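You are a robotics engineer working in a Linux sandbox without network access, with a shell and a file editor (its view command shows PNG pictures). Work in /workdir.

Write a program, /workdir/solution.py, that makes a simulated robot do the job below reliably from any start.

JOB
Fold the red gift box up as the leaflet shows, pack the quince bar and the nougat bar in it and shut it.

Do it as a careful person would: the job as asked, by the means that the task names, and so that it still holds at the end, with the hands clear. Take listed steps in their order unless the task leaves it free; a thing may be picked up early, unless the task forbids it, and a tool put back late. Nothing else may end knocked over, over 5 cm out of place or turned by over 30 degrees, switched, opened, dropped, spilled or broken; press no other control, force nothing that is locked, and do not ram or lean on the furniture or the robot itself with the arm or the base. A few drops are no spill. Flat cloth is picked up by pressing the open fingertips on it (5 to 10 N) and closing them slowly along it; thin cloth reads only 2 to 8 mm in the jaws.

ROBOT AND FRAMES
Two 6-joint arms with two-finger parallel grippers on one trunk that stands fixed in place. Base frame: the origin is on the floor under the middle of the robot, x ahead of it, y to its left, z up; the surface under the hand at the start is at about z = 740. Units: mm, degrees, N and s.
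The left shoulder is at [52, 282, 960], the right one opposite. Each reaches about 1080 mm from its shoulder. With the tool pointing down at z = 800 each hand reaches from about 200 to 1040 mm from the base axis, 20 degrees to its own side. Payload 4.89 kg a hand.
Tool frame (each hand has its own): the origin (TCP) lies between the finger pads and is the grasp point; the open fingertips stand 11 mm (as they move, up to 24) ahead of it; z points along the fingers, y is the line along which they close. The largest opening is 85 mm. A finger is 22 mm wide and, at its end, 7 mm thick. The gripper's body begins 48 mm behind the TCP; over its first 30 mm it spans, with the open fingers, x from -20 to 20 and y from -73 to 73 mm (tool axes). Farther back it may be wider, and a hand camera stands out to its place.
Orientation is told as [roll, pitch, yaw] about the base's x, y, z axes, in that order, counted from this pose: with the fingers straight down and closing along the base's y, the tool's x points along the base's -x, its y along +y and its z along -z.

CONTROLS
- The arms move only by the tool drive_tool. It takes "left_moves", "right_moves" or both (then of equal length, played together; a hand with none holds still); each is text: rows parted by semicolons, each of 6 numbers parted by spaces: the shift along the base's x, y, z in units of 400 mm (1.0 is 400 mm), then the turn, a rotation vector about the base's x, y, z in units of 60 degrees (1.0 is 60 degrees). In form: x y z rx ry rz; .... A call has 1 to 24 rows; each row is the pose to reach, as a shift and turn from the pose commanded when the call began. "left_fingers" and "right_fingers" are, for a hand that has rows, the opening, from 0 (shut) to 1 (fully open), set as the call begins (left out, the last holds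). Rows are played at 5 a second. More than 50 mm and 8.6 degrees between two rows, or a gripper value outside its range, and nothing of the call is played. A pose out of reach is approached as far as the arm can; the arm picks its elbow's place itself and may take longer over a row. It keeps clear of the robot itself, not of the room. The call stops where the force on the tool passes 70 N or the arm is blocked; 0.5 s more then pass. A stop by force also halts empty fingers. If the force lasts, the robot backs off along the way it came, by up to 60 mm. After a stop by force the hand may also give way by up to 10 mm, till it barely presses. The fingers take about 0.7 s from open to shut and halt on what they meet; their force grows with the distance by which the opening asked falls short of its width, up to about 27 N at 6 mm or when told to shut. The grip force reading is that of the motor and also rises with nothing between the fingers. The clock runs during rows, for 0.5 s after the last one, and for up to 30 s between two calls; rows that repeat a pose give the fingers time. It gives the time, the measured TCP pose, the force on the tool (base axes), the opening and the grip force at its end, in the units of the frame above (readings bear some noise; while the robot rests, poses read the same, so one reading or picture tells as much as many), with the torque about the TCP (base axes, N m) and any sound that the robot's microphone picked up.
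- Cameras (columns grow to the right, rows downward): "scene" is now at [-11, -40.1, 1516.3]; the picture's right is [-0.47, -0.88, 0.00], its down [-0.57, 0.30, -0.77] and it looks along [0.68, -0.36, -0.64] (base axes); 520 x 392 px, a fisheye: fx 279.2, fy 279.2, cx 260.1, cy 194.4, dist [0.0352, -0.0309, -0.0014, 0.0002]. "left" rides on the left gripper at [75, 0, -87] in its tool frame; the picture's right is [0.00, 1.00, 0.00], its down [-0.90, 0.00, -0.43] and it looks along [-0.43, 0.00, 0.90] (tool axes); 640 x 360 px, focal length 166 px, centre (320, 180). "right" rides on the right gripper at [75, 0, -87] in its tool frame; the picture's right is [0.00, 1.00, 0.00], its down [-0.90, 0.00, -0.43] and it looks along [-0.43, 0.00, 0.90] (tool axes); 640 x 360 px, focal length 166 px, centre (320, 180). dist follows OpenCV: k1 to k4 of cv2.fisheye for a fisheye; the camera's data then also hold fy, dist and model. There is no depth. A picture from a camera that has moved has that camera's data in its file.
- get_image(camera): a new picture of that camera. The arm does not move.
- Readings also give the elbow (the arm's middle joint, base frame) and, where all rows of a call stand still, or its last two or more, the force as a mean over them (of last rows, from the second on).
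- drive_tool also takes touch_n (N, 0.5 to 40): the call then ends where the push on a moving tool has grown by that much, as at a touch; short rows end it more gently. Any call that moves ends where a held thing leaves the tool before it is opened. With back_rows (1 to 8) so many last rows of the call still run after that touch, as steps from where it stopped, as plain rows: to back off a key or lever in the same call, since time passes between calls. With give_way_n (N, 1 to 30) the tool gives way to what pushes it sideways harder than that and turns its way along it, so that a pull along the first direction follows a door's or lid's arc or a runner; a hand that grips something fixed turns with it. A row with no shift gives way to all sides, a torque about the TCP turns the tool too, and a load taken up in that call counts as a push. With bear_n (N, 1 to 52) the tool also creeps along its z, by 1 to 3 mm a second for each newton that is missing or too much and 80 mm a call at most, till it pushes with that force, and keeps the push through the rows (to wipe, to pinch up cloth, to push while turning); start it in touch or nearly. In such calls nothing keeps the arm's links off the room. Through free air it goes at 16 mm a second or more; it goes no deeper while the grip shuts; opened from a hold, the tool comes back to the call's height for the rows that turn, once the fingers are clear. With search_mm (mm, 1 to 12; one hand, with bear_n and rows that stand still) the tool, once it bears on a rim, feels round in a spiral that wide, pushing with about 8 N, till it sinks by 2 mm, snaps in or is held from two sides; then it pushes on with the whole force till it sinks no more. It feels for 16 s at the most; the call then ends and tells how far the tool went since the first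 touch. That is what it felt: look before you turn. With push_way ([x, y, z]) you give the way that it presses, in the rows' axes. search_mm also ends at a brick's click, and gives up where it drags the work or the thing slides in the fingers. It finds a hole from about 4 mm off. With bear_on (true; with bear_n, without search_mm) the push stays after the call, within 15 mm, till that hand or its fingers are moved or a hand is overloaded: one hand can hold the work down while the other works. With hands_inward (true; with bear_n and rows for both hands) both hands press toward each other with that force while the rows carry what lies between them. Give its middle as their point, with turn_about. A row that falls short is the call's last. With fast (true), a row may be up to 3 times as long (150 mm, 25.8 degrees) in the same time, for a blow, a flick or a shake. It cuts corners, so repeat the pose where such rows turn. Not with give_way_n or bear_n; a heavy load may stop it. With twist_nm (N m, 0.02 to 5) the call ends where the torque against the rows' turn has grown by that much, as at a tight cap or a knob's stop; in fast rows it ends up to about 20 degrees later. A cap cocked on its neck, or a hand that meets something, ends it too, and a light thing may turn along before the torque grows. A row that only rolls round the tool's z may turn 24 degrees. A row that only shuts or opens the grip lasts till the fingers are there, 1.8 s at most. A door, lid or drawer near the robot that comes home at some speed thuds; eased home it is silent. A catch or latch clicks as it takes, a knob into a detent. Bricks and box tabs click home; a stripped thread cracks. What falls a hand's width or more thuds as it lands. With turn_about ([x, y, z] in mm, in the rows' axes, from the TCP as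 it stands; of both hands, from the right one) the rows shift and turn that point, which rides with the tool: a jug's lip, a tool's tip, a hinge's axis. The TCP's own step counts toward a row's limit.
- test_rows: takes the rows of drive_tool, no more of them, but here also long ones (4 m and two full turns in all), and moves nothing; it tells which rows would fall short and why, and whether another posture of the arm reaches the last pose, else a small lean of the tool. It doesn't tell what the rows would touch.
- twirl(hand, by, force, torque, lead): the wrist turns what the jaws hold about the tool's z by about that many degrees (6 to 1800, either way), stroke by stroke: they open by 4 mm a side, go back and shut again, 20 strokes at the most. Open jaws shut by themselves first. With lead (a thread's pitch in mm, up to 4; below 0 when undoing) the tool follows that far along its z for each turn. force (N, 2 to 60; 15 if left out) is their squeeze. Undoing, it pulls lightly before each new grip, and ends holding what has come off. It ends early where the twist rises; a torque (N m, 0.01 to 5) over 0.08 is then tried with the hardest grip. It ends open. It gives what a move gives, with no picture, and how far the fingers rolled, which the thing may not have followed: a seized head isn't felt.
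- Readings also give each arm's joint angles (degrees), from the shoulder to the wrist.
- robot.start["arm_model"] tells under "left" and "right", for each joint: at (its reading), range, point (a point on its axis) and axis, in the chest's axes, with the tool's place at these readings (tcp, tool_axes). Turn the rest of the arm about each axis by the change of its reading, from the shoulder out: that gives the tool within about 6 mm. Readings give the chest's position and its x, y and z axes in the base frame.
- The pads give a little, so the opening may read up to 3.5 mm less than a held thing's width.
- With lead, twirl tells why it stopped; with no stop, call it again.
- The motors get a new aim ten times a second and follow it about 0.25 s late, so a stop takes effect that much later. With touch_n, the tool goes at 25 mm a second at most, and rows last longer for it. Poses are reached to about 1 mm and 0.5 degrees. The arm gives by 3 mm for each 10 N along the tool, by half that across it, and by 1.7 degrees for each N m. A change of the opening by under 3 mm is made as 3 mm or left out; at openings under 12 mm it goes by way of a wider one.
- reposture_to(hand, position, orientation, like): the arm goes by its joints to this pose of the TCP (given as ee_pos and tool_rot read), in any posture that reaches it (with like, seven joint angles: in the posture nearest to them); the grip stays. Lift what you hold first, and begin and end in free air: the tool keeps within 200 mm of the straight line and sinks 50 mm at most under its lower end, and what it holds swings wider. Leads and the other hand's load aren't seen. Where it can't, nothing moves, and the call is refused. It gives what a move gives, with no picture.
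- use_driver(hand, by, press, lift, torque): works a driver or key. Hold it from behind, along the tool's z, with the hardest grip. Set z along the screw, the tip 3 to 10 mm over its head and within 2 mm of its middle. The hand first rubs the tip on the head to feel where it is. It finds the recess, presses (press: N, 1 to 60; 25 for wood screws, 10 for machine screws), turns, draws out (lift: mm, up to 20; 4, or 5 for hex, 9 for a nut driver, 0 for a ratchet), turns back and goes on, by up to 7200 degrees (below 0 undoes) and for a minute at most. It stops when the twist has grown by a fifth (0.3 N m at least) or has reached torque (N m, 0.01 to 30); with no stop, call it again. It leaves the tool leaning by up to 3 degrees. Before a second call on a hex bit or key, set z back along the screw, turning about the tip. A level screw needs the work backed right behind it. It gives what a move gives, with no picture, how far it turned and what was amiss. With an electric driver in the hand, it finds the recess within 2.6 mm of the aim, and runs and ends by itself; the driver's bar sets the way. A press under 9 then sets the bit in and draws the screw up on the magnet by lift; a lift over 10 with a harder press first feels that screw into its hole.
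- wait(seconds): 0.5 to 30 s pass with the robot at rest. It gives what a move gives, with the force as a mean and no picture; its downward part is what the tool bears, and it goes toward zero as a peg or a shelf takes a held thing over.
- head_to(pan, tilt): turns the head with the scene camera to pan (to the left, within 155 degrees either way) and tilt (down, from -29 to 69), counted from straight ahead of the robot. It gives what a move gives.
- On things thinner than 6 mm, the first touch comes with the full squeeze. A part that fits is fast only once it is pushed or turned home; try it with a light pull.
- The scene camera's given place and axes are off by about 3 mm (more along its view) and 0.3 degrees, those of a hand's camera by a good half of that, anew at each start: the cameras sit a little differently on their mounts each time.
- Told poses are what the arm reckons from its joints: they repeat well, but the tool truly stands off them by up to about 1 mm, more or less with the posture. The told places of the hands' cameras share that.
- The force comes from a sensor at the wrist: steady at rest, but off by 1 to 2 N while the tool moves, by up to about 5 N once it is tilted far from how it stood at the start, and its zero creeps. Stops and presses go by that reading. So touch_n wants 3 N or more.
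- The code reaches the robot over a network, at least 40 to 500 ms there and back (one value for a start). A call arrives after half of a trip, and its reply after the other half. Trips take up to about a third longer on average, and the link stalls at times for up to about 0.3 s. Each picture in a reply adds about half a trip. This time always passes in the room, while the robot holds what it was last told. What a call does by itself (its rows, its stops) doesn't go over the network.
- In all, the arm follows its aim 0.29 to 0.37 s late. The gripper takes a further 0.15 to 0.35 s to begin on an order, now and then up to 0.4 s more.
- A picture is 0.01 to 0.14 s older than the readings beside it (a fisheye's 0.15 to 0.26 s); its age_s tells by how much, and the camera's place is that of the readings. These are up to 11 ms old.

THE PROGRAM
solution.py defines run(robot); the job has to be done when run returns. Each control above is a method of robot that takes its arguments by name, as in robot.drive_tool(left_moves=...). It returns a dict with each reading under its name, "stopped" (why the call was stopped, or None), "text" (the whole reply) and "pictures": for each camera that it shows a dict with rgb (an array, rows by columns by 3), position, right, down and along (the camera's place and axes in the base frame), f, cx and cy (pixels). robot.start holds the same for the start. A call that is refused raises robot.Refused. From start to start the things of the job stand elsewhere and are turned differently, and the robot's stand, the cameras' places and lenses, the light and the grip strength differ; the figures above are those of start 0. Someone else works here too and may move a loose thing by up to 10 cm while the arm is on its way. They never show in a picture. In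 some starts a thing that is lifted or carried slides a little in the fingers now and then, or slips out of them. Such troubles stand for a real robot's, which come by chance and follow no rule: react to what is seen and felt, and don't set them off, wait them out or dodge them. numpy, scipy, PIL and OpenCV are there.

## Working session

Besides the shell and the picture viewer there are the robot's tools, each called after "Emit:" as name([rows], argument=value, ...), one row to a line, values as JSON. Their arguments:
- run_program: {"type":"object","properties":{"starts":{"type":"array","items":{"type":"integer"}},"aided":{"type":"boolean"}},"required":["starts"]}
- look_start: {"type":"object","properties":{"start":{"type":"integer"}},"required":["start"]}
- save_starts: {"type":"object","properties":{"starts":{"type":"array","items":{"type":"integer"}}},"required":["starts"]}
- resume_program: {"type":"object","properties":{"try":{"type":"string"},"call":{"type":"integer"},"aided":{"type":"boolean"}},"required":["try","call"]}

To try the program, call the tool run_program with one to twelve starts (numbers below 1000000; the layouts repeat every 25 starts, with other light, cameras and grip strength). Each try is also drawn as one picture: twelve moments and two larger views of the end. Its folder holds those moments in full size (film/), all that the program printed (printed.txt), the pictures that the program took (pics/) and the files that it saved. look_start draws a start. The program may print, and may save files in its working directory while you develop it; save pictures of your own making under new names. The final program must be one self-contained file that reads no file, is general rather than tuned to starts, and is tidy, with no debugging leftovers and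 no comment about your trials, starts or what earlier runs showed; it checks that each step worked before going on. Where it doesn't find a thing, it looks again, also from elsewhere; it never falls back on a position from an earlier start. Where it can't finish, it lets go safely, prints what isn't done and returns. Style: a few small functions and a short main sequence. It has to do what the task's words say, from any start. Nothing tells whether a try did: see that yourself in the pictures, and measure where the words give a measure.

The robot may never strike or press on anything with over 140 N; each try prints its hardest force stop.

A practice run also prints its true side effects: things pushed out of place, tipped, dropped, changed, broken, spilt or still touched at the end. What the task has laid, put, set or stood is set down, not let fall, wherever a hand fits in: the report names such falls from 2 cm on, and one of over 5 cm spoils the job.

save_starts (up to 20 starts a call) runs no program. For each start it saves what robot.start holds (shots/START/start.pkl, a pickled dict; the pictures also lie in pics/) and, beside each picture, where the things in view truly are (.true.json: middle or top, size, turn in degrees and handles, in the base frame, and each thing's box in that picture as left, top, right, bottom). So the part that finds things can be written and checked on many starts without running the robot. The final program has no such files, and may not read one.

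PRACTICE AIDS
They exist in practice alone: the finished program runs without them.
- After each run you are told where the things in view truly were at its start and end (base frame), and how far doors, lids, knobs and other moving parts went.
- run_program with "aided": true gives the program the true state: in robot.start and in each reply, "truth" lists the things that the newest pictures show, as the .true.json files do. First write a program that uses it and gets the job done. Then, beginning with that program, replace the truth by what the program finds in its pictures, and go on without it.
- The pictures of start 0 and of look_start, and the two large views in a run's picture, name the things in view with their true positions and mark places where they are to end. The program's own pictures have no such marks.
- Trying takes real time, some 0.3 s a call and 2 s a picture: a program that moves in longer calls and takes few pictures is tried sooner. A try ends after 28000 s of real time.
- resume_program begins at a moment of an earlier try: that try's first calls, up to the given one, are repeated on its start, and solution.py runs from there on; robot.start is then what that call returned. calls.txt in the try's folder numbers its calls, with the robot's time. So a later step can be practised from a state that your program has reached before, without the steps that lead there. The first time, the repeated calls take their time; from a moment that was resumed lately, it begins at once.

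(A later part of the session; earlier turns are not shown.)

```bash
cd /workdir && cat src/e_moves.py src/f_plan.py
```

```text
# ---------------------------------------------------------------- motions, in the box frame

def tip(width):
    """How far the fingertips stand ahead of the grasp point at this opening."""
    return np.interp(width, [0, 25, 40, 55, 70, 85], [24, 24, 22.6, 20.1, 16.4, 11])


def pointing(ahead, camera):
    """Axes of a hand whose fingers point ahead, with its camera to the given side."""
    ahead = unit(ahead)
    across = unit(camera - ahead * (camera @ ahead))
    return np.array([across, np.cross(ahead, across), ahead]).T


def lean(x, y, camera):
    """Axes of a hand that points down and leans by x and y per unit of height."""
    return pointing(-vec(x, y, 1), camera)


def tool(point, axes, pad=(0, 0, 24)):
    """The pose that puts a point of the hand, by default its shut fingertips, at the point."""
    return pose(axes, vec(*point) - axes @ vec(*pad))


def touching(point, normal, axes, width=0):
    """The pose in which the foremost corner of the fingertips touches a face near the point."""
    return tool(point + normal * (np.abs(normal @ axes) @ (11, 7 + width / 2, 0)), axes, (0, 0, tip(width)))


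def watch(side):
    """Where a hand waits, with the whole box in its camera's view."""
    return pose(lean(side * .43, -.38, vec(side * .75, -.66, 0)), (side * 114, -100, 202))


def home(side, *via):
    return Move({side: [*via, watch(side)]})


def aside(side):
    return Move({side: [shifted(watch(side), (side * 110, 0, 10))]})


SEATS = {'wing': (120.5, 122, 15, 4.5), 'back': (152.5, 64.5, 11, 11),
         'front': (152.5, -64.5, 11, -11), 'lid': (94.5, 228.5, 11, 11)}
SEAT_PAIRS = [('wing', 'wing'), ('wing', 'front'), ('front', 'wing'), ('back', 'front'), ('front', 'back'),
              ('lid', 'front'), ('front', 'lid')]
SEAT_LEANS = (0, 0), (.45, 0), (-.45, 0), (0, .45), (0, -.45)
CAGES = [{RIGHT: (right, way, way * a, slope), LEFT: (left, -way, -way * b, slope)}
         for slope, (right, left), way, a, b in product(SEAT_LEANS, SEAT_PAIRS, (1, -1), (1, -1), (1, -1))]


def seat_pose(seat, height, out=0):
    """A shut finger that stands in, or a little out of, an inner corner of the blank's outline."""
    name, end, camera, slope = seat
    x, y, out_x, out_y = SEATS[name]
    return touching(vec(end * (x + out * out_x), y + out * out_y, height), Z, lean(*slope, camera * X))


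def behind_back(angle, yaw=0, gap=0, base=np.eye(4), side=RIGHT):
    """The fingertips behind the back wall, which stands at this angle to the table.

    Where the box's yaw turns a low wall away from the robot, the hand comes more from the side to reach it.
    """
    away = np.interp(yaw, [-135, -90], [0, 1]) * np.interp(angle, [52, 72], [1, 0])
    slope = np.interp(angle, [45, 50, 60, 70, 90], [2.1, 1.8, 1.4, 1.15, 1]) * (1 - .2 * away)
    axes, normal = lean(side * (1.15 + away), slope, Z) @ turn(Z, -side * 15), vec(0, -sin(angle), cos(angle))
    foot = base[:3] @ (side * np.interp(angle, [55, 80], [79, 72]), 56, 1, 1)
    return tool(foot + 49 * vec(0, cos(angle), sin(angle)) - (1 + gap) * normal, axes,
                (11 * np.sign(axes[:, 0] @ normal), 7 * np.sign(axes[:, 1] @ normal), 24))


def way_behind(angle, yaw=0, base=np.eye(4), side=RIGHT):
    """From the waiting place round the wing to behind the back wall."""
    near = behind_back(angle, yaw, 9, base, side)
    beside = shifted(near, (side * 110, 5, 15))
    return [tool((side * 200, 20, 160), lean(side, .4, vec(side * .3, -1, 1))), beside, near]


def raise_back(yaw, edge):
    """The open left hand rocks the blank on the table's edge, so that the right gets behind the back wall."""
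    def rocked(angle):
        return edge @ hinge(0 * X, X, angle) @ np.linalg.inv(edge)

    def clamp(angle, height):
        return rocked(angle) @ tool((30, -58, height), lean(0, 0, -X), (0, 0, tip(85)))

    entry, shares = way_behind(39, yaw, rocked(37)), np.linspace(0, 1, 10)
    yield Move({RIGHT: entry[:1]}, {RIGHT: 0, LEFT: 85})
    yield Move({LEFT: [clamp(0, 60), clamp(0, 8)]})
    yield Move({LEFT: [clamp(0, -1.5)]}, step=4)
    yield Move({LEFT: [clamp(45 * t, -1.5 - 3 * t) for t in shares[1:]]}, pause=.2)
    yield Move({RIGHT: entry[1:]})
    yield Move({LEFT: [clamp(45 * (1 - t), -4.5 - 2 * t) for t in shares],
                RIGHT: [behind_back(45 + 25 * t, yaw, 0, rocked(41 * (1 - t))) for t in shares]})
    yield Move({RIGHT: [behind_back(angle, yaw) for angle in (80, 90, 100, 113)]}, pause=10)
    yield Move({RIGHT: [behind_back(angle, yaw) for angle in (95, 80, 68, 56)] + way_behind(56, yaw)[::-1]})
    yield Move({LEFT: [clamp(0, 10)]}, step=10)
    yield home(LEFT, clamp(0, 70))
    yield home(RIGHT)


def crease_back(yaw, now, end):
    """The left fingertips hold the base down, from so low that the lid passes over them."""
    def on_base(height):
        return tool((35, -15, height), lean(0, -2.3, -Y), (11, 0, 24))

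    entry = way_behind(now, yaw)
    yield Move({RIGHT: entry[:1]}, {LEFT: 0, RIGHT: 0})
    yield Move({LEFT: [on_base(70), on_base(9)]})
    yield Move({LEFT: [on_base(-4.5)]}, step=5)
    yield Move({RIGHT: entry[1:]})
    yield Move({RIGHT: [behind_back(angle, yaw) for angle in np.linspace(now, end, 10)]}, pause=15)
    yield Move({RIGHT: [behind_back(angle, yaw) for angle in np.linspace(end, 88, 6)] + way_behind(85, yaw)[::-1]})
    yield home(LEFT, on_base(70))
    yield home(RIGHT)


def under_front(angle, radius=50):
    point = 62, -56 - radius * cos(angle) - sin(angle), 1 + radius * sin(angle) - cos(angle)
    return tool(point, lean(-.4, -1.19, -Y), (-11, 0, 24))


def crease_front(now, end):
    """The right fingertips hold a side wall down; the left lift the front wall from below the table's edge."""
    def on_strip(height):
        return tool((138, 20, height), lean(.5, 0, X), (11, 0, 24))

    yield Move({RIGHT: [on_strip(70), on_strip(9)]}, {RIGHT: 0})
    yield Move({RIGHT: [on_strip(-7)]}, step=5)
    yield Move({LEFT: [under_front(50, 130), under_front(20, 85), under_front(now - 9, 82)]}, {LEFT: 0})
    yield Move({LEFT: [under_front(now - 12)]}, step=15)
    yield Move({LEFT: [under_front(angle) for angle in np.linspace(now, end, 11)]}, pause=15)
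    yield home(LEFT, *[under_front(angle) for angle in np.linspace(end, 60, 6)], under_front(50, 110))
    yield home(RIGHT, on_strip(70))


def on_wall(side, height=33):
    """The fingers astride the front wall, by which a hand holds the box."""
    return tool((side * (30 + height / 2), -56, height), lean(side * .5, 0, side * X))


def take_wall(side):
    yield Move({side: [on_wall(side, 100), on_wall(side)]}, {side: 45})
    yield Move({}, {side: 0}, pause=.6)


def leave_wall(side):
    yield Move({}, {side: 45}, pause=.4)
    yield home(side, on_wall(side, 100))


EAR_PATHS = {1: np.array([(-45, 48, 1.1, 0), (0, 44, 1.1, -.1), (45, 40, .9, -.35), (90, 36, .5, -.42), (145, 36, .2, -.45)]),
             -1: np.array([(-45, 45, .3, -.3), (20, 40, .3, -.1), (90, 36, .2, 0), (145, 38, .1, 0)])}


def fold_ear(side, wall, end):
    """A shut finger sweeps an ear of the back wall (1) or of the front wall (-1) round into the box."""
    def at(angle, height=14, out=0):
        radius, x, y = (np.interp(angle, EAR_PATHS[wall][:, 0], column) for column in EAR_PATHS[wall][:, 1:].T)
        point = side * (88.3 + (radius + out) * cos(angle)), wall * (56 - (radius + out) * sin(angle)), height
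        return tool(point, lean(side * x, y, -Y))

    approach = [at(15, 110, 55), at(-45, 70, 35)] if wall > 0 else [at(-45, 90)]
    yield Move({side: approach + [at(-45)]}, {side: 0})
    yield Move({side: [at(angle) for angle in np.linspace(-45, end, 12)]}, pause=1)
    yield Move({side: [at(angle) for angle in np.linspace(end, 50, 6)] + [at(45, 85, 15)]})


def view_ears(side):
    return Move({side: [tool((side * 200, 70, 110), lean(side, -.1, -Y))]}, pause=.2)


def right_back(side):
    """Brings the back wall upright again; when it leans back, its ears keep the side walls from closing."""
    yield Move({side: way_behind(72, side=side)}, {side: 0})
    yield Move({side: [behind_back(angle, side=side) for angle in (80, 90, 97)]}, step=15, pause=2)
    yield home(side, *way_behind(82, side=side)[::-1])


def at_side(side, x, z, slope, width=0):
    """The inner fingertip at x and z beside or over a side wall."""
    axes = lean(side * slope, 0, -Y)
    return tool((side * x, -12, z), axes, (0, -width / 2 * np.sign(axes[0, 1] * side), tip(width)))


def raise_side(side):
    """The holding hand tips the box so that a finger gets under the side wall and raises it."""
    def rolled(angle):
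        return hinge(-side * 92 * X, Y, -side * angle) @ on_wall(-side)

    at = partial(at_side, side)
    arc = [at(90.5 + r * cos(a), r * sin(a), slope)
           for r, a, slope in ((100, 32, .8), (97, 50, .75), (95, 65, .65), (95, 78, .5))]
    yield Move({side: [at(232, 100, .5)]}, {side: 0})
    yield Move({side: [at(232, 70, .55), at(228, 30, .6)], -side: [rolled(7), rolled(14)]})
    yield Move({side: [at(188, 24, .75), *arc], -side: [rolled(14), rolled(4), rolled(0)]}, step=25)
    yield Move({side: [at(110, 95, .36, 50)]}, {side: 50}, pause=.4)
    yield Move({side: [at(85, 100, .36, 50), at(62, 92, .36, 50), at(50, 68, .36, 50)]}, step=20)


def catch_side(side):
    """Gets astride a side wall that has sprung half open, and stands it up."""
    at = partial(at_side, side)
    yield Move({side: [at(130, 150, 1, 85), at(75, 94, 1, 85)]}, {side: 85})
    yield Move({side: [at(34, 104, 1, 85)]}, step=15)
    yield Move({side: [at(58, 80, 1, 50)]}, {side: 50}, pause=.4)
    yield Move({side: [at(50, 68, .5, 50)]}, step=15)


def tuck_side(side):
    """Turns the inner wall down over the ears."""
    yield Move({side: [at_side(side, 50, 45, .3, 50), at_side(side, 53, 28, .1, 50)]}, step=20)
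    yield Move({side: [at_side(side, 70, 22, 0, 28)]}, {side: 28}, pause=.4)


def squeeze_side(side):
    """Squeezes the inner wall against the outer one and draws it down, its tabs into their slots."""
    yield Move({side: [at_side(side, 88.5, 22, 0)]}, {side: 28}, pause=.2)
    yield Move({}, {side: 0}, pause=1)
    yield Move({side: [at_side(side, 88.5, 11, 0)]}, step=4, pause=.4)


def above_side(side):
    yield Move({}, {side: 28}, pause=.4)
    yield Move({side: [at_side(side, 88.5, 90, 0)]})


def press_side(side, depth):
    """Presses on the top of a side wall to drive its tabs home."""
    yield Move({}, {side: 0}, pause=.4)
    yield Move({side: [at_side(side, 88, 68, 0)]})
    yield Move({side: [at_side(side, 88, 62 - depth, 0)]}, step=4, pause=.6)
    yield Move({side: [at_side(side, 88, 90, 0)]}, step=15)


GRIP_HEIGHT, CARRY_HEIGHT = 6, 82


def over_bar(bar, height, ahead=0):
    """The fingers round a bar that lies along x, their tips at this height."""
    return tool((ahead, 0, height), lean(-.2, 0, -X), (0, 0, tip(bar.width)))


def over_slot(bar, height, ahead=0):
    """The same where the bar is to lie, across the box."""
    return pose(turn(Z, 90), (bar.slot, 1, 0)) @ over_bar(bar, height, ahead)


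def gate(height):
    """A pose beside the box, by which the right hand gets round the open lid."""
    return tool((220, -60, height), lean(0, -.2, -Y))


def take_bar(bar, floor):
    yield Move({RIGHT: [over_bar(bar, 40)]}, {RIGHT: bar.width + 18})
    yield Move({RIGHT: [over_bar(bar, floor + GRIP_HEIGHT)]}, step=8, pause=.2)
    yield Move({}, {RIGHT: bar.width - 8}, pause=.6)
    yield Move({RIGHT: [over_bar(bar, CARRY_HEIGHT)]}, step=15)


def set_bar_down(bar, floor):
    yield Move({RIGHT: [over_bar(bar, CARRY_HEIGHT), over_bar(bar, 30)]}, step=20)
    yield Move({RIGHT: [over_bar(bar, floor + GRIP_HEIGHT)]}, step=6, pause=.2)


def bring_bar(bar):
    yield Move({RIGHT: [gate(CARRY_HEIGHT), over_slot(bar, CARRY_HEIGHT, -15), over_slot(bar, CARRY_HEIGHT)]}, step=35)


def put_bar(bar, slid=0):
    yield Move({RIGHT: [over_slot(bar, CARRY_HEIGHT, -slid), over_slot(bar, 24, -slid)]}, step=20)
    yield Move({RIGHT: [over_slot(bar, CARD + GRIP_HEIGHT, -slid)]}, step=6, pause=.2)
    yield Move({}, {RIGHT: bar.width + 6}, pause=.4)
    yield Move({RIGHT: [over_slot(bar, 60, -slid), over_slot(bar, 110, -20)]}, step=30)


def fold_tuck(side, end=116):
    def at(angle, x=63):
        axes = turn(X, angle) @ pointing(-side * X, Z)
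        return tool(vec(side * x, 56, 170.5) + turn(X, angle) @ (38 * Z), axes)

    yield Move({side: [at(0, 135), at(0)]}, {side: 50})
    yield Move({}, {side: 0}, pause=.6)
    yield Move({side: [at(angle) for angle in np.linspace(0, end, 7)]}, pause=.2)
    yield Move({side: [at(90), at(62)]})
    yield Move({}, {side: 25}, pause=.4)
    yield Move({side: [at(62, 160)]})


def fold_wing(side):
    """One finger turns the wing in, and then both squeeze it flat against the lid."""
    def at(x, y, width=55):
        return tool((side * x, y + width / 2, 112), lean(side * 1.43, 0, side * X), (0, 0, tip(width)))

    yield Move({side: [at(175, 30), at(165, 84), at(120, 84)]}, {side: 55})
    yield Move({side: [at(120, 62), at(112, 40), at(98, 28), at(78, 24), at(54, 28)]}, step=20)
    yield Move({side: [at(54, 54.5, 0)]}, {side: 0}, pause=.8)
    yield Move({}, {side: 55}, pause=.4)
    yield home(side, at(80, 26), at(140, 26))


def over_lid(y, z, tilt):
    """The open left hand, leaning back, with its rear fingertip at y and z and its front one on the lid."""
    axes = turn(X, -tilt) @ lean(0, 0, -X)
    return tool((0, y, z), axes, (0, 42.5 * np.sign(axes[1, 1]), tip(85)))


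def shut_lid():
    """The left hand pushes the lid down and backs the box; the right stops it in front, then steers the tuck in.

    The tuck is bent no further than it has to be, since its spring against the front wall keeps the lid shut.
    """
    def on_tuck(lid, angle, radius=36):
        point = vec(0, 56, 61) + turn(X, lid) @ (109.5 * Z) + turn(X, lid + angle) @ (0, 1, radius)
        return touching(point, turn(X, lid + angle) @ Y, lean(0, -1.19, -Y), 50)

    def in_front(y, z):
        return touching(vec(0, y, z), -Y, lean(0, -1.19, -Y), 50)

    behind = over_lid(172, 130, 15)
    yield Move({LEFT: [shifted(behind, (-170, -120, 30)), shifted(behind, -130 * X), behind]}, {LEFT: 85, RIGHT: 50})
    yield Move({RIGHT: [in_front(-110, 75), in_front(-72, 40)]})
    yield Move({RIGHT: [in_front(-60, 40)]}, step=5)
    yield Move({LEFT: [over_lid(115, 92, 30), over_lid(72, 51, 45)]}, step=15)
    yield Move({LEFT: [over_lid(56, 50, 42)]}, step=5, pause=1)
    yield Move({RIGHT: [in_front(-112, 60), in_front(-112, 142), in_front(-75, 142)]}, step=20)
    yield Move({RIGHT: [on_tuck(53, angle) for angle in (60, 75, 90, 105, 118)]}, step=10)
    yield Move({LEFT: [over_lid(56, 50, tilt) for tilt in (36, 30, 26)],
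                RIGHT: [on_tuck(59.5, 118, 30), on_tuck(66, 114, 23), on_tuck(70, 106, 17)]}, step=4)
    yield Move({RIGHT: [in_front(-110, 110)]}, step=20)
    yield Move({LEFT: [over_lid(57, 50, tilt) for tilt in (21, 16, 10, 4)]}, step=4, pause=8)
    yield Move({LEFT: [over_lid(62, 56, 10), over_lid(66, 100, 10)]}, step=8)
    yield Move({s: [watch(s)] for s in HANDS})

# ---------------------------------------------------------------- where to work

INSET = 60
FOLDED_WALLS = {'front': 90, 'back': 90}
CAGE_POSES = {s: np.array([seat_pose(cage[s], 0, 1) for cage in CAGES]) for s in HANDS}


def apart(a, b):
    """How far two places are apart, in mm; a degree counts as three."""
    gap = np.subtract(a, b)
    return np.hypot(np.linalg.norm(gap[..., :2], axis=-1), 3 * wrap(gap[..., 2]))


def way(start, end):
    return np.linspace(start, (*end[:2], start[2] + wrap(end[2] - start[2])), 9)


def box_leeway(room, places, folds):
    """For each place, the room that the box has: to other things, and against tipping off the table."""
    frames = frame(places)
    gaps = room.gap(apply(frames, box_outline(folds)[0][::2])).min(-1)
    return np.minimum(gaps, room.inland(apply(frames, vec(0, 0 if folds else 55, 0)[None])[:, 0]) - 45)


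def can_slide(room, start, end, folds):
    leeway = box_leeway(room, way(start, end), folds)
    return leeway.min() >= min(8, leeway[0] - 3, leeway[-1] - 3)


def cage_leeway(room, places):
    """For each pair of finger seats and each place of the blank, the room that the hands have.

    Leaning fingers reach further but hold the blank less well, so they are made to count for little.
    """
    tools = {s: frame(places) @ CAGE_POSES[s][:, None] for s in HANDS}
    uncrossed = (tools[LEFT] - tools[RIGHT])[..., 1, 3] + 40
    leeway = np.min([room.leeway(tools), uncrossed, *(room.inland(tools[s][..., :3, 3]) - 10 for s in HANDS)], 0)
    return np.where(tools[LEFT][..., 2, 2] > -.99, np.minimum(leeway, 3), leeway)


def scatter_stops(room, start, goal):
    """Places for the blank round the straight way to the goal."""
    random, line = np.random.default_rng(), way(start, goal)
    stops = line[0] + random.random((1000, 1)) * (line[-1] - line[0]) + random.normal(0, (60, 60, 10), (1000, 3))
    return stops[box_leeway(room, stops, {}) > 8][:400]


def plan_stroke(room, start, goal, stops):
    """The first stop, and the finger seats for it, on the cheapest chain of straight slides to the goal."""
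    stops = np.vstack([start, goal, stops])
    at_stops = cage_leeway(room, stops)
    leeway = reduce(np.maximum, (np.minimum.outer(row, row) for row in at_stops))
    lengths, seats = apart(stops[:, None], stops), {}
    for _ in range(1500):
        costs = np.where(leeway > 2, 1 + lengths / 300 + 8 / np.clip(leeway, 2, 25), 0)
        following = dijkstra(costs, indices=1, return_predecessors=True)[1]
        if following[0] < 0:
            break
        i = 0
        while (i, following[i]) in seats:
            i = following[i]
        if i == 1:
            return stops[following[0]], seats[0, following[0]]
        j = following[i]
        along = cage_leeway(room, way(stops[i], stops[j])).min(1) if can_slide(room, stops[i], stops[j], {}) else 0 * X
        leeway[i, j] = leeway[j, i] = along.max()
        seats[i, j] = CAGES[np.minimum(along, 20).argmax()]
    raise Trouble('the hands cannot slide the blank to the edge of the table')


def plan_station(room, box):
    """The place at the table's edge, with the front wall over it, that leaves the most room for both walls."""
    spots = apply(frame(room.edge), grid(both_ways(500, 10), [INSET], [0]))
    places = spots * (1, 1, 0) + room.edge[2] * Z
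    moves = [*raise_back(room.edge[2], pose(np.eye(3), -INSET * Y)), *crease_back(room.edge[2], 50, 152),
             *crease_front(0, 140), *take_wall(LEFT)]
    leeway = np.min([room.leeway_for(moves, places), box_leeway(room, places, {}) - 5,
                     cage_leeway(room, places).max(0) - 2], 0)
    return places[np.argmax(np.minimum(leeway, 24) - .02 * apart(places, box))]


def plan_bench(room, box, holder, moves):
    """The nearest place on the table with room for these moves, to which the holding hand can draw the box."""
    places = box + grid(both_ways(250, 25), both_ways(250, 25), both_ways(70, 10))
    places = places[(box_leeway(room, places, FOLDED_WALLS) > 15) & (room.inland(frame(places)[:, :3, 3]) > 95)]
    merit = np.minimum(room.leeway_for(moves, places), 25) - .03 * apart(places, box)
    for place in places[np.argsort(-merit)]:
        on_the_way = room.leeway_for(take_wall(holder), way(box, place))
        if can_slide(room, box, place, FOLDED_WALLS) and on_the_way.min() > min(0, on_the_way[0] - 3):
            return place
    return box
```

```bash
cd /workdir && cat src/g_steps.py; cat dev.py; cat build.sh lg.sh sub.py
```

```text
# ---------------------------------------------------------------- the job

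SEEN, SEEN_NEAR, SEEN_EDGE = .06, .15, .2
ANYWHERE = vec(680, 0, 0)
SLACK = vec(2.5, 2.5, 2)


class Job:
    """The hands, and what is known of the work: where the box is and how its creases stand."""

    def __init__(self, robot):
        self.arms = Arms(robot)
        self.folds, self.bars = {}, {}
        self.place = self.room = self.holder = self.pictures = self.views = None

    def play(self, moves):
        self.arms.play(moves, frame(self.place))

    def overview(self):
        """Pictures of the table with the hands out of the way, the head turned further each time."""
        self.arms.go({s: [pose(lean(0, 0, -X), (400, -s * 520, TABLE + 290))] for s in HANDS})
        for pan in 0, -30, 30:
            self.arms.robot.head_to(pan=pan, tilt=48)
            yield from self.arms.pictures('scene')

    def watch(self):
        free = [s for s in HANDS if s != self.holder]
        self.play([Move({s: [watch(s)] for s in free}, {s: 85 for s in free}, pause=.2)])

    def look(self):
        self.pictures = self.arms.pictures('left', 'right')
        self.views = tinted(self.pictures, red)

    def locate(self, *unsure):
        """Finds the box anew, and tells by how much it stood off its known place."""
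        self.look()
        before, outline = self.place, box_outline(self.folds)
        rough, score = fit(self.views, outline, before, 120, 30, 10, 3)
        if score > SEEN:
            firm = box_outline(self.folds, moving_with([*unsure, 'lid'] if self.folds else []))
            self.place = fit(self.views, firm, rough, 5, 2, 2)[0]
        else:
            rough, score = fit(tinted(self.arms.pictures('scene'), red), outline, before, 250, 60, 14, 3)
            check(score > SEEN / 2, 'the box is not to be seen')
            self.place = rough
        return apart(self.place, before)

    def find(self, *unsure):
        """Looks from the waiting places until the box stays where it is known to be."""
        for _ in range(4):
            self.watch()
            if self.locate(*unsure) < 25:
                return
        raise Trouble('the box keeps moving')

    def judge(self, options):
        """Takes over those of these crease angles that fit the last look best."""
        box = frame(self.place)
        self.folds.update(max(options, key=lambda folds: contrast(self.views, box_outline({**self.folds, **folds}), box, 4)))

    def measure(self, name, most=130):
        """Looks at the box, and tells the angle at which a crease stands."""
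        if self.holder:
            self.watch()
            self.look()
        else:
            self.find(name)
        self.judge({name: angle} for angle in range(-10, most + 1, 2))
        return self.folds[name]

    def card_share(self, side, spots):
        """At what share of these spots a hand's camera sees card."""
        view, = tinted(self.arms.pictures(HANDS[side]), red)
        return np.mean(sample(*view, apply(frame(self.place), spots)) > .4)

    def check_folded(self, side, flap):
        """Checks that nothing shows where the flap would be if it were not folded."""
        edge = BORDERS[flap][0]
        spots = apply(folding(flap, {**self.folds, flap: 0}), .4 * edge + .6 * edge.mean(0))
        check(self.card_share(side, spots) < .8, 'a flap still stands out')

    def take(self, side):
        if self.holder != side:
            self.release()
            self.find()
            self.holder = side
            self.play(take_wall(side))

    def hold(self, side, moves):
        """Takes the box by its front wall, draws it to where there is room for the moves, and takes it afresh."""
        self.take(side)
        bench = plan_bench(self.room, self.place, side, [*take_wall(side), *moves, *leave_wall(side), *take_wall(-side)])
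        if apart(bench, self.place) > 0:
            frames = frame(way(self.place, bench)[1:])
            self.arms.go({side: list(frames @ on_wall(side)), -side: list(frames @ watch(-side))}, step=20)
            self.place = bench
            self.release()
            self.take(side)
            check(apart(self.place, bench) < 40, 'the box did not follow the hand')

    def release(self):
        if self.holder:
            holder, self.holder = self.holder, None
            self.play(leave_wall(holder))

    def back_off(self):
        """Opens the hands and draws them out of whatever they are in."""
        self.holder = None
        moves = [Move({}, {s: np.clip(self.arms.width(s) + 6, 45, 85) for s in HANDS}, pause=.6)]
        for side in HANDS:
            out = self.arms.aim[side] @ pose(np.eye(3), -70 * Z)
            moves.append(Move({side: [out, shifted(out, max(0, TABLE + 200 - out[2, 3]) * Z)]}, step=20, pause=.4))
        for move in moves:
            with suppress(Trouble, self.arms.robot.Refused):
                self.arms.play([move])
        self.arms.take_bearings()


def search_bar(picture, bar):
    return fit(tinted([picture], bar.tint), bar_outline(bar, BOARD), ANYWHERE, 420, 90, 8, 8)


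def survey(job):
    """Finds the blank, the bars, the table's edge and everything that is in the way."""
    for picture in job.overview():
        job.place, score = fit(tinted([picture], red), box_outline({}), ANYWHERE, 350, 180, 18, 3)
        edge, edge_score = find_edge(picture, job.place)
        places, scores = zip(*(search_bar(picture, bar) for bar in BARS))
        if min(score, *scores) > SEEN and edge_score > SEEN_EDGE:
            job.bars, job.room = dict(zip(BARS, places)), Room(picture, job.place, edge, places)
            return
    raise Trouble('the blank, the bars or the edge of the table are not to be seen')


def watch_blank(job):
    """Looks at the blank, however it is turned, from the robot's side, and at the table's edge with it."""
    for _ in range(4):
        middle = (frame(job.place) @ (0, 40, 0, 1))[:2]
        job.arms.play([Move({s: [watch(s)] for s in HANDS}, {s: 85 for s in HANDS}, pause=.2)], frame((*middle, -100)))
        if job.locate() < 40:
            break
    sightings = [refind_edge(picture, job.place, job.room.edge) for picture in job.pictures]
    job.room.edge = np.mean([edge for edge, score in sightings if score > SEEN_EDGE / 2] or [job.room.edge], 0)


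def slide(job, stop, cage):
    """Stands a shut finger of each hand in a corner of the blank's outline, and carries the blank along."""
    def seats(place, height, out):
        return {s: [frame(place) @ seat_pose(cage[s], height, out)] for s in HANDS}

    job.arms.go(seats(job.place, 60, 1), {s: 0 for s in HANDS}, pause=.2)
    if job.locate() > 15:
        return
    job.arms.go(seats(job.place, 7, 1), step=25)
    job.arms.go(seats(job.place, -3.5, 1), step=4)
    job.arms.go(seats(job.place, -3.5, 0), step=6)
    stroke = way(job.place, stop)[-1] - job.place
    beyond = stop + (.7 * stroke if apart(job.place, stop) < 30 else np.clip(stroke, -SLACK, SLACK))
    frames = frame(way(job.place, beyond)[1:])
    job.arms.go({s: list(frames @ seat_pose(cage[s], -3.5)) for s in HANDS}, step=14, pause=.2)
    job.place = stop
    job.arms.go({s: seats(beyond, -3.5, .3)[s] + seats(stop, 70, .6)[s] for s in HANDS})


def slide_to_edge(job):
    """Brings the blank to the table's edge; returns that edge in the box frame."""
    watch_blank(job)
    station = plan_station(job.room, job.place)
    stops = scatter_stops(job.room, job.place, station)
    for _ in range(9):
        edge = frame(job.room.edge)
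        station = station * (1, 1, 0) + job.room.edge[2] * Z + edge[:3, 1] * (INSET - (station - edge[:3, 3]) @ edge[:3, 1])
        along, across, _ = (job.place - station) @ edge[:3, :3]
        if abs(along) < 12 and abs(across) < 4.5 and abs(wrap(job.place[2] - station[2])) < 2.5:
            return np.linalg.inv(frame(job.place)) @ edge
        slide(job, *plan_stroke(job.room, job.place, station, stops))
        watch_blank(job)
    raise Trouble('the blank does not follow the fingers')


def start_back_wall(job):
    if job.folds and job.measure('back') > 35:
        return
    edge = slide_to_edge(job)
    job.folds['back'] = 50
    job.play(raise_back(job.place[2], edge))
    check(job.measure('back') > 35, 'the back wall does not come up')


def crease_wall(job, name, ends, enough):
    """Bends a wall over, further each time, till it stays at an angle that is enough."""
    for end in ends:
        now = job.measure(name) if name in job.folds else 0
        if now >= enough:
            return
        job.folds[name] = 88
        job.play(crease_back(job.place[2], now, end) if name == 'back' else crease_front(now, end))
    check(job.measure(name) >= enough - 8, f'the {name} wall does not stay up')


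def fold_ears(job, side):
    ears = ('back ear', side), ('front ear', side)
    moves = [*fold_ear(side, 1, 152), *fold_ear(side, -1, 145), view_ears(side)]
    job.hold(-side, moves)
    job.folds.update(dict.fromkeys([*ears, 'front'], 90))
    job.play(moves)
    for ear in ears:
        job.check_folded(side, ear)
    job.measure('back')


def fold_side(job, side):
    """Folds a side wall over the ears; it is locked once both of its tabs have clicked."""
    outer, inner = ('outer', side), ('inner', side)
    job.hold(-side, [*right_back(side), *raise_side(side), *tuck_side(side), *squeeze_side(side)])
    for _ in range(3):
        if job.measure('back') >= 87:
            break
        job.play(right_back(side))
    if inner in job.folds:
        job.judge({outer: a, inner: b} for a, b in product(range(0, 91, 6), range(0, 181, 15)))
    bent = job.folds.get(inner, 0)
    job.folds.update({outer: 90, inner: 180})
    job.play(above_side(side) if bent > 150 else [*(catch_side if bent > 45 else raise_side)(side), *tuck_side(side)])
    job.play(squeeze_side(side))
    gripped = job.arms.width(side)
    job.play(above_side(side))
    for depth in 10, 14, 18:
        if job.arms.clicks < 2 and gripped > 3:
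            job.play(press_side(side, depth))
    check(job.arms.clicks >= 2, 'the tabs of a side wall did not click home')
    job.arms.clicks = 0


def see_bar(job, bar, guess, floor, span):
    views = tinted(job.arms.pictures('right'), bar.tint)
    place, score = fit(views, bar_outline(bar, floor), guess, span, min(span, 90), 3 if span < 30 else 7, 8)
    return place if score > SEEN_NEAR else None


def slot_of(job, bar):
    """The place in the box where the bar is to lie."""
    return vec(*(frame(job.place) @ (bar.slot, 1, 0, 1))[:2], job.place[2] + 90)


def off_slot(job, bar, place):
    """How far a place is from the bar's slot: along it, across it and in turn."""
    slot = slot_of(job, bar)
    return wrap((place - slot) @ frame(slot)[:3, :3], vec(1e6, 1e6, 180))


def is_packed(job, bar):
    return np.all(np.abs(off_slot(job, bar, job.bars[bar])) < (10, 8, 8))


def hover(job, bar):
    """Brings the right hand over the bar, and returns the height of what the bar lies on."""
    for _ in range(5):
        place = job.bars[bar]
        options = place + np.outer((0, 180), Z)
        hovers = frame(options) @ over_bar(bar, 100)
        if np.linalg.norm((place - job.place)[:2]) < 80:
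            floor, merit = CARD, cos(options[:, 2] - slot_of(job, bar)[2])
        else:
            floor = BOARD if job.room.distance('low', place[None])[0] < 0 else 0
            rolls = posture(RIGHT, hovers)[0][:, 5] - posture(RIGHT, job.arms.aim[RIGHT])[0][5]
            merit = np.minimum(job.room.leeway({RIGHT: hovers}), 20) - .05 * np.abs(rolls)
        guess = options[merit.argmax()]
        job.arms.go({RIGHT: [hovers[merit.argmax()]]}, {RIGHT: 85}, pause=.2)
        seen = see_bar(job, bar, guess, floor, 140)
        if seen is None:
            job.bars[bar] = max((search_bar(picture, bar) for picture in job.overview()), key=lambda found: found[1])[0]
            raise Trouble(f'the {bar.name} is not where it was')
        job.bars[bar] = vec(*seen[:2], guess[2] + wrap(seen[2] - guess[2], 180))
        if apart(job.bars[bar], guess) < 12:
            return floor
    raise Trouble(f'the {bar.name} keeps moving')


def carry(job, bar, floor):
    """Takes the bar to the box and sets it down; it is looked for next where it left the hand."""
    def check_grip():
        if job.arms.width(RIGHT) < bar.width - 5.5:
            job.bars[bar] = vec(*job.arms.let_go[RIGHT][:2, 3], job.bars[bar][2])
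            raise Trouble(f'the {bar.name} is not in the hand')

    job.arms.let_go = job.arms.aim
    job.arms.play(take_bar(bar, floor), frame(job.bars[bar]))
    check_grip()
    job.play(bring_bar(bar))
    check_grip()
    held = see_bar(job, bar, slot_of(job, bar), CARRY_HEIGHT - GRIP_HEIGHT, 24)
    slid = 0 if held is None else off_slot(job, bar, held)[0]
    job.play(put_bar(bar, slid if abs(slid) > 3 else 0))


def make_room(job, moves):
    """Stands the box where there is room for moves in which no hand holds it."""
    job.hold(LEFT, [*leave_wall(LEFT), *moves])
    job.release()


def pack(job, bar):
    job.find()
    job.play([aside(LEFT), Move({RIGHT: [gate(130)]})])
    floor = hover(job, bar)
    if is_packed(job, bar):
        return
    try:
        carry(job, bar, floor)
    except Trouble:
        if bar.width - 5.5 < job.arms.width(RIGHT) < bar.width + 3:
            job.arms.go({RIGHT: [shifted(job.arms.aim[RIGHT], 50 * Z), frame(job.place) @ gate(130)]})
            job.arms.play(set_bar_down(bar, floor), frame(job.bars[bar]))
        raise
    seen = see_bar(job, bar, slot_of(job, bar), CARD, 24)
    job.bars[bar] = slot_of(job, bar) if seen is None else seen
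    job.locate()
    check(seen is not None and is_packed(job, bar), f'the {bar.name} does not lie in its place in the box')


def fold_tuck_flap(job):
    job.hold(RIGHT, [*fold_tuck(LEFT), *fold_wing(LEFT)])
    job.folds['tuck'] = 60
    job.play([*fold_tuck(LEFT), home(LEFT)])
    job.check_folded(LEFT, 'tuck')


def fold_lid_wing(job, side):
    job.hold(-side, fold_wing(side))
    job.folds['wing', side] = 92
    job.play(fold_wing(side))
    job.check_folded(side, ('wing', side))


def close_lid(job):
    job.find()
    job.folds.update({'lid': 90, 'tuck': 90})
    job.play(shut_lid())
    job.find()
    for side in HANDS:
        over_far_rim = grid([-side * 80], both_ways(45, 5), [75])
        check(job.card_share(side, over_far_rim) < .15, 'the lid does not stay shut')


STEPS = [('find the things', survey),
         ('raise the back wall', start_back_wall),
         ('crease the back wall', crease_wall, 'back', (152, 160), 86),
         ('crease the front wall', crease_wall, 'front', (143, 152), 78),
         *((f'fold the {HANDS[side]} ears in', fold_ears, side) for side in (RIGHT, LEFT)),
         *((f'lock the {HANDS[side]} side wall', fold_side, side) for side in (LEFT, RIGHT)),
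         ('place the box for packing', make_room, [aside(LEFT), *put_bar(BARS[0]), *put_bar(BARS[1]), home(RIGHT)]),
         *((f'pack the {bar.name}', pack, bar) for bar in BARS),
         ('fold the tuck flap', fold_tuck_flap),
         *((f'fold the {HANDS[side]} wing', fold_lid_wing, side) for side in (LEFT, RIGHT)),
         ('place the box for shutting', make_room, [*shut_lid()]),
         ('shut the lid', close_lid)]


def carry_out(job, name, step, *arguments):
    """Does a step, afresh after any trouble; tells whether it got done."""
    for _ in range(5):
        try:
            step(job, *arguments)
            return True
        except (Trouble, job.arms.robot.Refused) as trouble:
            print(f'Trying to {name}: {trouble}.')
            job.back_off()
    return False


def run(robot):
    job = Job(robot)
    for index, step in enumerate(STEPS):
        if not carry_out(job, *step):
            print('Not done:', ', '.join(name for name, *_ in STEPS[index:]))
            return
    print('The box is folded, packed and shut.')

# ======================= dev hooks =======================
import pickle, time as _time
np.set_printoptions(precision=1,suppress=True,linewidth=250)
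TRUTH={}; LOG=open('log.txt','w'); STATE={}
def log(*a): print(*a,file=LOG,flush=True)
def _pictures(self,*cams):
    out=[]
    for c in cams:
        r=self.robot.get_image(camera=c); out.append(r['pictures'][c])
        if c!='right' or len(cams)==1: TRUTH.clear()
        TRUTH.update({t['name'].replace('red gift box ',''):t for t in r.get('truth',[])})
    return out
Arms.pictures=_pictures
def true_place():
    b=TRUTH.get('red gift box')
    if not b: return None
    yaw=b['yaw']
    for a,c in(('left inner wall','right inner wall'),):
        if a in TRUTH and c in TRUTH and abs(TRUTH.get('left outer wall',{}).get('now',9))<3 and abs(TRUTH.get('right outer wall',{}).get('now',9))<3:
            d=np.subtract(TRUTH[c]['centre'],TRUTH[a]['centre']); yaw=yaw+wrap(np.degrees(np.arctan2(d[1],d[0]))-yaw,180)
    return vec(*b['centre'][:2],yaw)
def angles(): return ' '.join('%s=%.0f'%(''.join(w[0] for w in n.split()),t['now']) for n,t in sorted(TRUTH.items()) if abs(t.get('now',0))>2.5)
_look=Job.look
def look(self):
    _look(self)
    if TRUTH and self.folds: TRUTH.update({t['name'].replace('red gift box ',''):t for t in self.arms.robot.get_image(camera='scene').get('truth',[])})
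    STATE.setdefault('looks',[]).append((self.arms.reading['time'],dict(self.folds),self.place,{k:{a:b for a,b in v.items() if a in('now','centre','yaw')} for k,v in TRUTH.items()},[{k:v for k,v in p.items() if k!='rgb'} for p in self.pictures],self.holder))
    pickle.dump(STATE['looks'],open('looks.pkl','wb'))
Job.look=look
def report(self,what):
    t=true_place(); sc=contrast(self.views,box_outline(self.folds),frame(self.place),4)
    e=None if t is None else (self.place-t)@frame(t)[:3,:3]
    if e is not None: e[2]=wrap(e[2])
    a=angles(); same=a==STATE.get('a'); STATE['a']=a
    log('  t%d'%self.arms.reading['time'],what,'q%.2f'%sc,'err',e,'' if same else a)
_locate=Job.locate
def locate(self,*u):
    m=_locate(self,*u); report(self,'at %s moved %.0f'%(self.place.round(),m)); return m
Job.locate=locate
_judge=Job.judge
def judge(self,o):
    o=list(o); _judge(self,o); log('    measure',*[(k,self.folds[k]) for k in o[0]])
    if self.holder: report(self,'held')
Job.judge=judge
_fs=Job.card_share
def card_share(self,*a):
    v=_fs(self,*a); log('    measure share',round(v,2)); return v
Job.card_share=card_share
_send=Arms.send
def send(self,rows,grip):
    try: return _send(self,rows,grip)
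    finally:
        extra=[l for l in self.reading['text'].split('\n') if l and 'as much as was asked' not in l and 'so far' not in l and not l.startswith(('left_','right_','time','chest','head','left joints','right joints'))]
        if extra: log('   >>',self.reading['time'],' | '.join(extra)[:230])
Arms.send=send
def traced(name,after=None):
    f=globals()[name]
    def g(*a,**k):
        r=f(*a,**k); log('  ',name,*(after(a,r) if after else [r])); return r
    globals()[name]=g
traced('plan_station'); traced('plan_bench',lambda a,r:[r,'%.0f'%a[0].leeway_for(a[3],r[None])[0]])
traced('plan_stroke',lambda a,r:[r[0].round(),*[v[0] for v in r[1].values()]]); 
traced('see_bar',lambda a,r:[a[1].name,r,[(t['centre'],t['yaw'],t.get('tilt')) for n,t in TRUTH.items() if n==a[1].name],'w',a[0].arms.width(1)])
LAST=None
_co=carry_out
def carry_out(job,name,step,*a):
    idx=[x[0] for x in STEPS].index(name)
    def logged(job,*a):
        log('#%d'%idx,name,'call',NCALL[0])
        try: step(job,*a)
        except Exception as t: log('TROUBLE',repr(t),'call',NCALL[0]); raise
    ok=_co(job,name,logged,*a)
    if job.room: pickle.dump({k:v for k,v in job.__dict__.items() if k in('folds','place','holder')}|{'room':job.room.__dict__,'bars':[job.bars[b] for b in BARS],'t':job.arms.reading['time']},open('state_%d.pkl'%idx,'wb'))
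    return ok and idx!=LAST
NCALL=[0]
class Counting:
    def __init__(s,r): s.r=r; s.start=r.start; s.Refused=r.Refused
    def __getattr__(s,n):
        def f(**k): NCALL[0]+=1; return getattr(s.r,n)(**k)
        return f
_run=run
def run(robot): _run(Counting(robot))
VERBOSE=False
_send2=Arms.send
def send2(self,rows,grip):
    try: return _send2(self,rows,grip)
    finally:
        if VERBOSE:
            r=self.reading; TRUTH.update({t['name'].replace('red gift box ',''):t for t in r.get('truth',[])}); a=angles().split(); old=STATE.get('v',[]); STATE['v']=a
            log('   . t%.0f'%r['time'],'L',np.round(r['left_ft_force']),r['left_gripper_width'],'R',np.round(r['right_ft_force']),r['right_gripper_width'],' '.join(x for x in a if x not in old))
Arms.send=send2
def resumed(robot,folder,step,**over):
    d=pickle.load(open(f'/workdir/runs/{folder}/state_{step}.pkl','rb')); job=Job(robot)
    job.room=Room.__new__(Room); job.room.__dict__.update(d['room']); job.bars=dict(zip(BARS,d['bars']))
    job.folds,job.place,job.holder=d['folds'],d['place'],d['holder']; job.__dict__.update(over); return job
def run_from(folder,step,**over):
    def run(robot):
        job=resumed(Counting(robot),folder,step,**over)
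        for st in STEPS[step+1:]:
            if not carry_out(job,*st): break
    return run
def filmed(job,moves,*cams):
    for m in moves:
        job.play([m]); job.arms.pictures(*cams); t=true_place()
        log('   F',None if t is None else ((t-job.place)@frame(job.place)[:3,:3]),angles_new())
def angles_new():
    a=angles().split(); old=STATE.get('v2',[]); STATE['v2']=a; return ' '.join(x for x in a if x not in old)
_play=Job.play
def play(self,moves):
    if getattr(moves,'__name__','')!='raise_back' or not TRUTH: return _play(self,moves)
    for i,m in enumerate(moves):
        _play(self,[m])
        if i==3:
            self.arms.pictures('right'); inv=np.linalg.inv(frame(self.place))
            if 'red gift box' in TRUTH and 'back wall' in TRUTH:
                a,b=[(inv@(*TRUTH[n]['centre'],1))[:3] for n in('red gift box','back wall')]; t=np.degrees(np.arctan2(*(b-a)[[2,1]]))
                log('   rocked %.0f edge true %.1f est %.1f'%(t,a[1]-(a[2]-.7)/np.tan(np.radians(t))+.6,(inv@frame(self.room.edge))[1,3]),angles())
Job.play=play
#!/bin/bash
# build.sh [extra dev code]; "final" gives the clean program
cd /workdir; cat src/[a-g]_*.py > prog.py
if [ "$1" = final ]; then cp prog.py solution.py; else cat prog.py dev.py > solution.py; echo "$1" >> solution.py; fi
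python3 -m pyflakes prog.py 2>/dev/null; python3 -c "import ast;ast.parse(open('/workdir/solution.py').read())"; wc -l prog.py
#!/bin/bash
# lg.sh RUN START [from-pattern]
f=$(ls -d runs/$1_start$2)/log.txt
awk -v p="${3:-.}" '$0~p{on=1} on' $f | grep -v "plan_stroke" | sed -E 's/; the commanded pose is now the measured one//; s/ +/ /g; s/\[ /[/g; s/\. / /g' | awk '/^ measure/{printf "%s;",$0; next}{print}' | cut -c1-${W:-200}
def sub(p,a,b):
    p='src/'+p; s=open(p).read(); assert s.count(a)==1,(p,a,s.count(a)); open(p,'w').write(s.replace(a,b))
def between(p,a,b,new):
    p='src/'+p; s=open(p).read(); i=s.index(a); j=s.index(b,i) if b else len(s); open(p,'w').write(s[:i]+new+s[j:])
```

```bash
cd /workdir && W=260 ./lg.sh 045 79 '#3' | head -30; cat q12.py; cat e8.py; cat tp1.py | head -60
```

```text
#3 crease the front wall call 66
 t201 at [691 246 -136.] moved 4 q0.32 err [1.3 2.3 -0.8] fw=87
 measure ('front', 130);#4 fold the right ears in call 81
 t205 at [691 247 -136.] moved 0 q0.35 err [1.2 2 -0.9] 
 >> 209.8 left hand out of reach, approached as far as the arm can: row 8 (row 8: the arm would meet the other arm; short by 36.0 mm and 0.0 degrees)
TROUBLE Trouble('an arm was in its own way') call 86
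 >> 212.9 right hand out of reach, approached as far as the arm can: row 1 (row 1: the arm would meet the other arm; short by 18.0 mm and 0.0 degrees)
#4 fold the right ears in call 89
 t217 at [691 247 -136.] moved 0 q0.36 err [1.1 1.9 -0.8] 
 >> 222.4 left hand out of reach, approached as far as the arm can: row 8 (row 8: the arm would meet the other arm; short by 36.0 mm and 0.0 degrees)
TROUBLE Trouble('an arm was in its own way') call 94
 >> 225.5 right hand out of reach, approached as far as the arm can: row 1 (row 1: the arm would meet the other arm; short by 18.0 mm and 0.0 degrees)
#4 fold the right ears in call 97
 t230 at [690 247 -136.] moved 1 q0.35 err [1.6 1.8 -0.9] 
 >> 235.0 left hand out of reach, approached as far as the arm can: row 8 (row 8: the arm would meet the other arm; short by 33.0 mm and 0.0 degrees)
TROUBLE Trouble('an arm was in its own way') call 102
 >> 238.1 right hand out of reach, approached as far as the arm can: row 1 (row 1: the arm would meet the other arm; short by 18.0 mm and 0.0 degrees)
#4 fold the right ears in call 105
 t242 at [691 246 -136.] moved 1 q0.35 err [1.3 2.4 -0.9] 
 >> 247.4 left hand out of reach, approached as far as the arm can: row 7 (row 7: the arm would meet the other arm; short by 8.0 mm and 0.0 degrees)
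TROUBLE Trouble('an arm was in its own way') call 110
 >> 250.4 right hand out of reach, approached as far as the arm can: row 1 (row 1: the arm would meet the other arm; short by 18.0 mm and 0.0 degrees)
#4 fold the right ears in call 113
 t255 at [691 246 -136.] moved 0 q0.36 err [1.4 2.2 -0.8] 
 >> 259.9 left hand out of reach, approached as far as the arm can: row 8 (row 8: the arm would meet the other arm; short by 33.0 mm and 0.0 degrees)
TROUBLE Trouble('an arm was in its own way') call 118
 >> 263.0 right hand out of reach, approached as far as the arm can: row 1 (row 1: the arm would meet the other arm; short by 18.0 mm and 0.0 degrees)
from prog import *
import pickle,tp1
np.set_printoptions(precision=0,suppress=True,linewidth=200)
def room(run,i):
    d=pickle.load(open(f'runs/{run}/state_{i}.pkl','rb')); r=Room.__new__(Room); r.__dict__.update(d['room']); return r
if __name__=='__main__':
  R=room('041_start64',8)
  for p in (680,166,-126),(715,119,-136),(699,181,-117),(680,186,-117),(722,178,-104):
    print(p,[tp1.why(R,[Move({1:[gate(130)]}),*bring_bar(b),*put_bar(b)],vec(*p))[0] for b in BARS])
  R=room('041_start58',6); print(tp1.why(R,[*take_wall(-1),*raise_side(1),*tuck_side(1),*squeeze_side(1)],vec(745,233,-126)),tp1.why(R,[*take_wall(-1),*right_back(1),*leave_wall(-1),*take_wall(1)],vec(745,233,-126)))
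  R=room('041_start59',1)
  for p in (758,157,-29),(730,180,-45),(710,200,-60),(700,220,-80),(690,240,-100):
    p=vec(*p); L=cage_leeway(R,p[None])[:,0]; k=np.argsort(-L)[:2]
    print(p,box_leeway(R,p[None],{}),[(L[i].round(),[v for v in CAGES[i].values()],tp1.why(R,[Move({s:[CAGE_POSES[s][i]] for s in HANDS})],p,1)[0][:2]) for i in k])
VERBOSE=True
def snap(job):
    job.arms.pictures('left','right','scene'); t=true_place()
    log('   F',None if t is None else ((t-job.place)@frame(job.place)[:3,:3]),{k:TRUTH[k]['now'] for k in('lid','tuck flap','left lid wing','right lid wing') if k in TRUTH})
def run(robot):
    job=resumed(Counting(robot),'045_start80',14); job.find(); M=list(shut_lid())
    job.play(M[:7]); snap(job); B=frame(job.place)
    rows=rows_through(job.arms.aim,{s:[B@p for p in M[7].paths[s]] for s in HANDS},4)
    for i in range(len(rows[1])):
        try: job.arms.go({s:[rows[s][i]] for s in HANDS})
        except Trouble: pass
        snap(job)
    for m in M[8:]:
        try: job.play([m])
        except Trouble: pass
        snap(job)
import sys,time,pickle
exec(''.join(open('src/'+f).read() for f in('a_base.py','b_arms.py','c_vision.py','d_room.py','e_moves.py','f_plan.py')))
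np.set_printoptions(precision=0,suppress=True,linewidth=200)
from tr import things
def true_place(T):
    b=T['red gift box']; return vec(*b['centre'][:2],b['yaw'])
def room_of(i):
    P=pickle.load(open(f'shots/{i}/start.pkl','rb'))['pictures']; T=things(i); b=true_place(T); e,q=find_edge(P["scene"],b)
    pic=dict(P['scene']); R=Room(pic,b,e,[vec(*T[bar.name]['centre'][:2],T[bar.name]['yaw']) for bar in BARS])
    # drop the left gripper's shadow: keep only the largest tall patch
    m=R.maps['tall']<0; cells=R.CORNER+R.CELL*grid(*map(np.arange,R.SHAPE)).reshape(*R.SHAPE,2)
    inl=(cells-e[:2])@frame(e)[:2,1]; m&=inl>400
    l,n=ndimage.label(m); m=l==1+np.argmax([(l==k+1).sum() for k in range(n)]); R.maps['tall']=R.distances(m)
    return R,b
def why(room,moves,place,first=0):
    stops=[{s:watch(s) for s in HANDS}]; idx=[-1]
    for k,move in enumerate(moves):
        for i in range(max(map(len,move.paths.values()),default=0)):
            stops.append({**stops[-1],**{s:path[min(i,len(path)-1)] for s,path in move.paths.items()}}); idx.append(k)
    stops,idx=stops[first:],idx[first:]; out=[]; B={}; low,high=JOINT_RANGES.T
    for s in HANDS:
        q,sp,B[s]=posture(s,frame(place)@np.array([t[s] for t in stops])); tr=(q-low)%360
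        for n,a in(('reach',sp[:,None]),('joint',3*((high-low)/2-abs(wrap(q-(high+low)/2)))),('gap',room.gap(B[s])-BALL_RADII),('lid',(np.linalg.norm(np.maximum(np.abs(apply(np.linalg.inv(frame(place)),B[s])-56*Y)-(110,10,224),0),axis=-1)-BALL_RADII)[:,6:]+(0 if np.any(place) else 999)),('table',(np.maximum(B[s][...,2]-TABLE,-room.inland(B[s]))-BALL_RADII)[:,4:])):
            i,j=np.unravel_index(a.argmin(),a.shape); out.append((round(a.min()),HANDS[s][0]+n+str(j),idx[i]))
    a=np.linalg.norm(B[1][:,:,None]-B[-1][:,None],axis=-1)-(BALL_RADII+BALL_MARGINS)-(BALL_RADII+BALL_MARGINS)[:,None]; i,j,k=np.unravel_index(a.argmin(),a.shape); out.append((round(a.min()),'pair%d-%d'%(j,k),idx[i]))
    return sorted(out)[:3]
if __name__=='__main__':
  for i in range(25):
    R,b=room_of(i); t0=time.time(); st=plan_station(R,b); SM=[*raise_back(R.edge[2],pose(np.eye(3),-INSET*Y)),*crease_back(R.edge[2],50,152),*crease_front(0,140),*take_wall(LEFT)]
    out=[i,b,'st',st,why(R,SM,st)[0]]; p=b; t0=time.time(); stops=scatter_stops(R,b,st)
    try:
        for k in range(5):
            stop,cage=plan_stroke(R,p,st,stops); out+=['->',stop,''.join(cage[s][0][0]+'%+d'%(cage[s][1]*cage[s][2]) for s in HANDS),'%.0f'%cage_leeway(R,way(p,stop)).min(1).max()]; p=stop
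            if apart(stop,st)<1: break
    except Trouble as e: out.append(e)
    print(*out,round(time.time()-t0,1))
```

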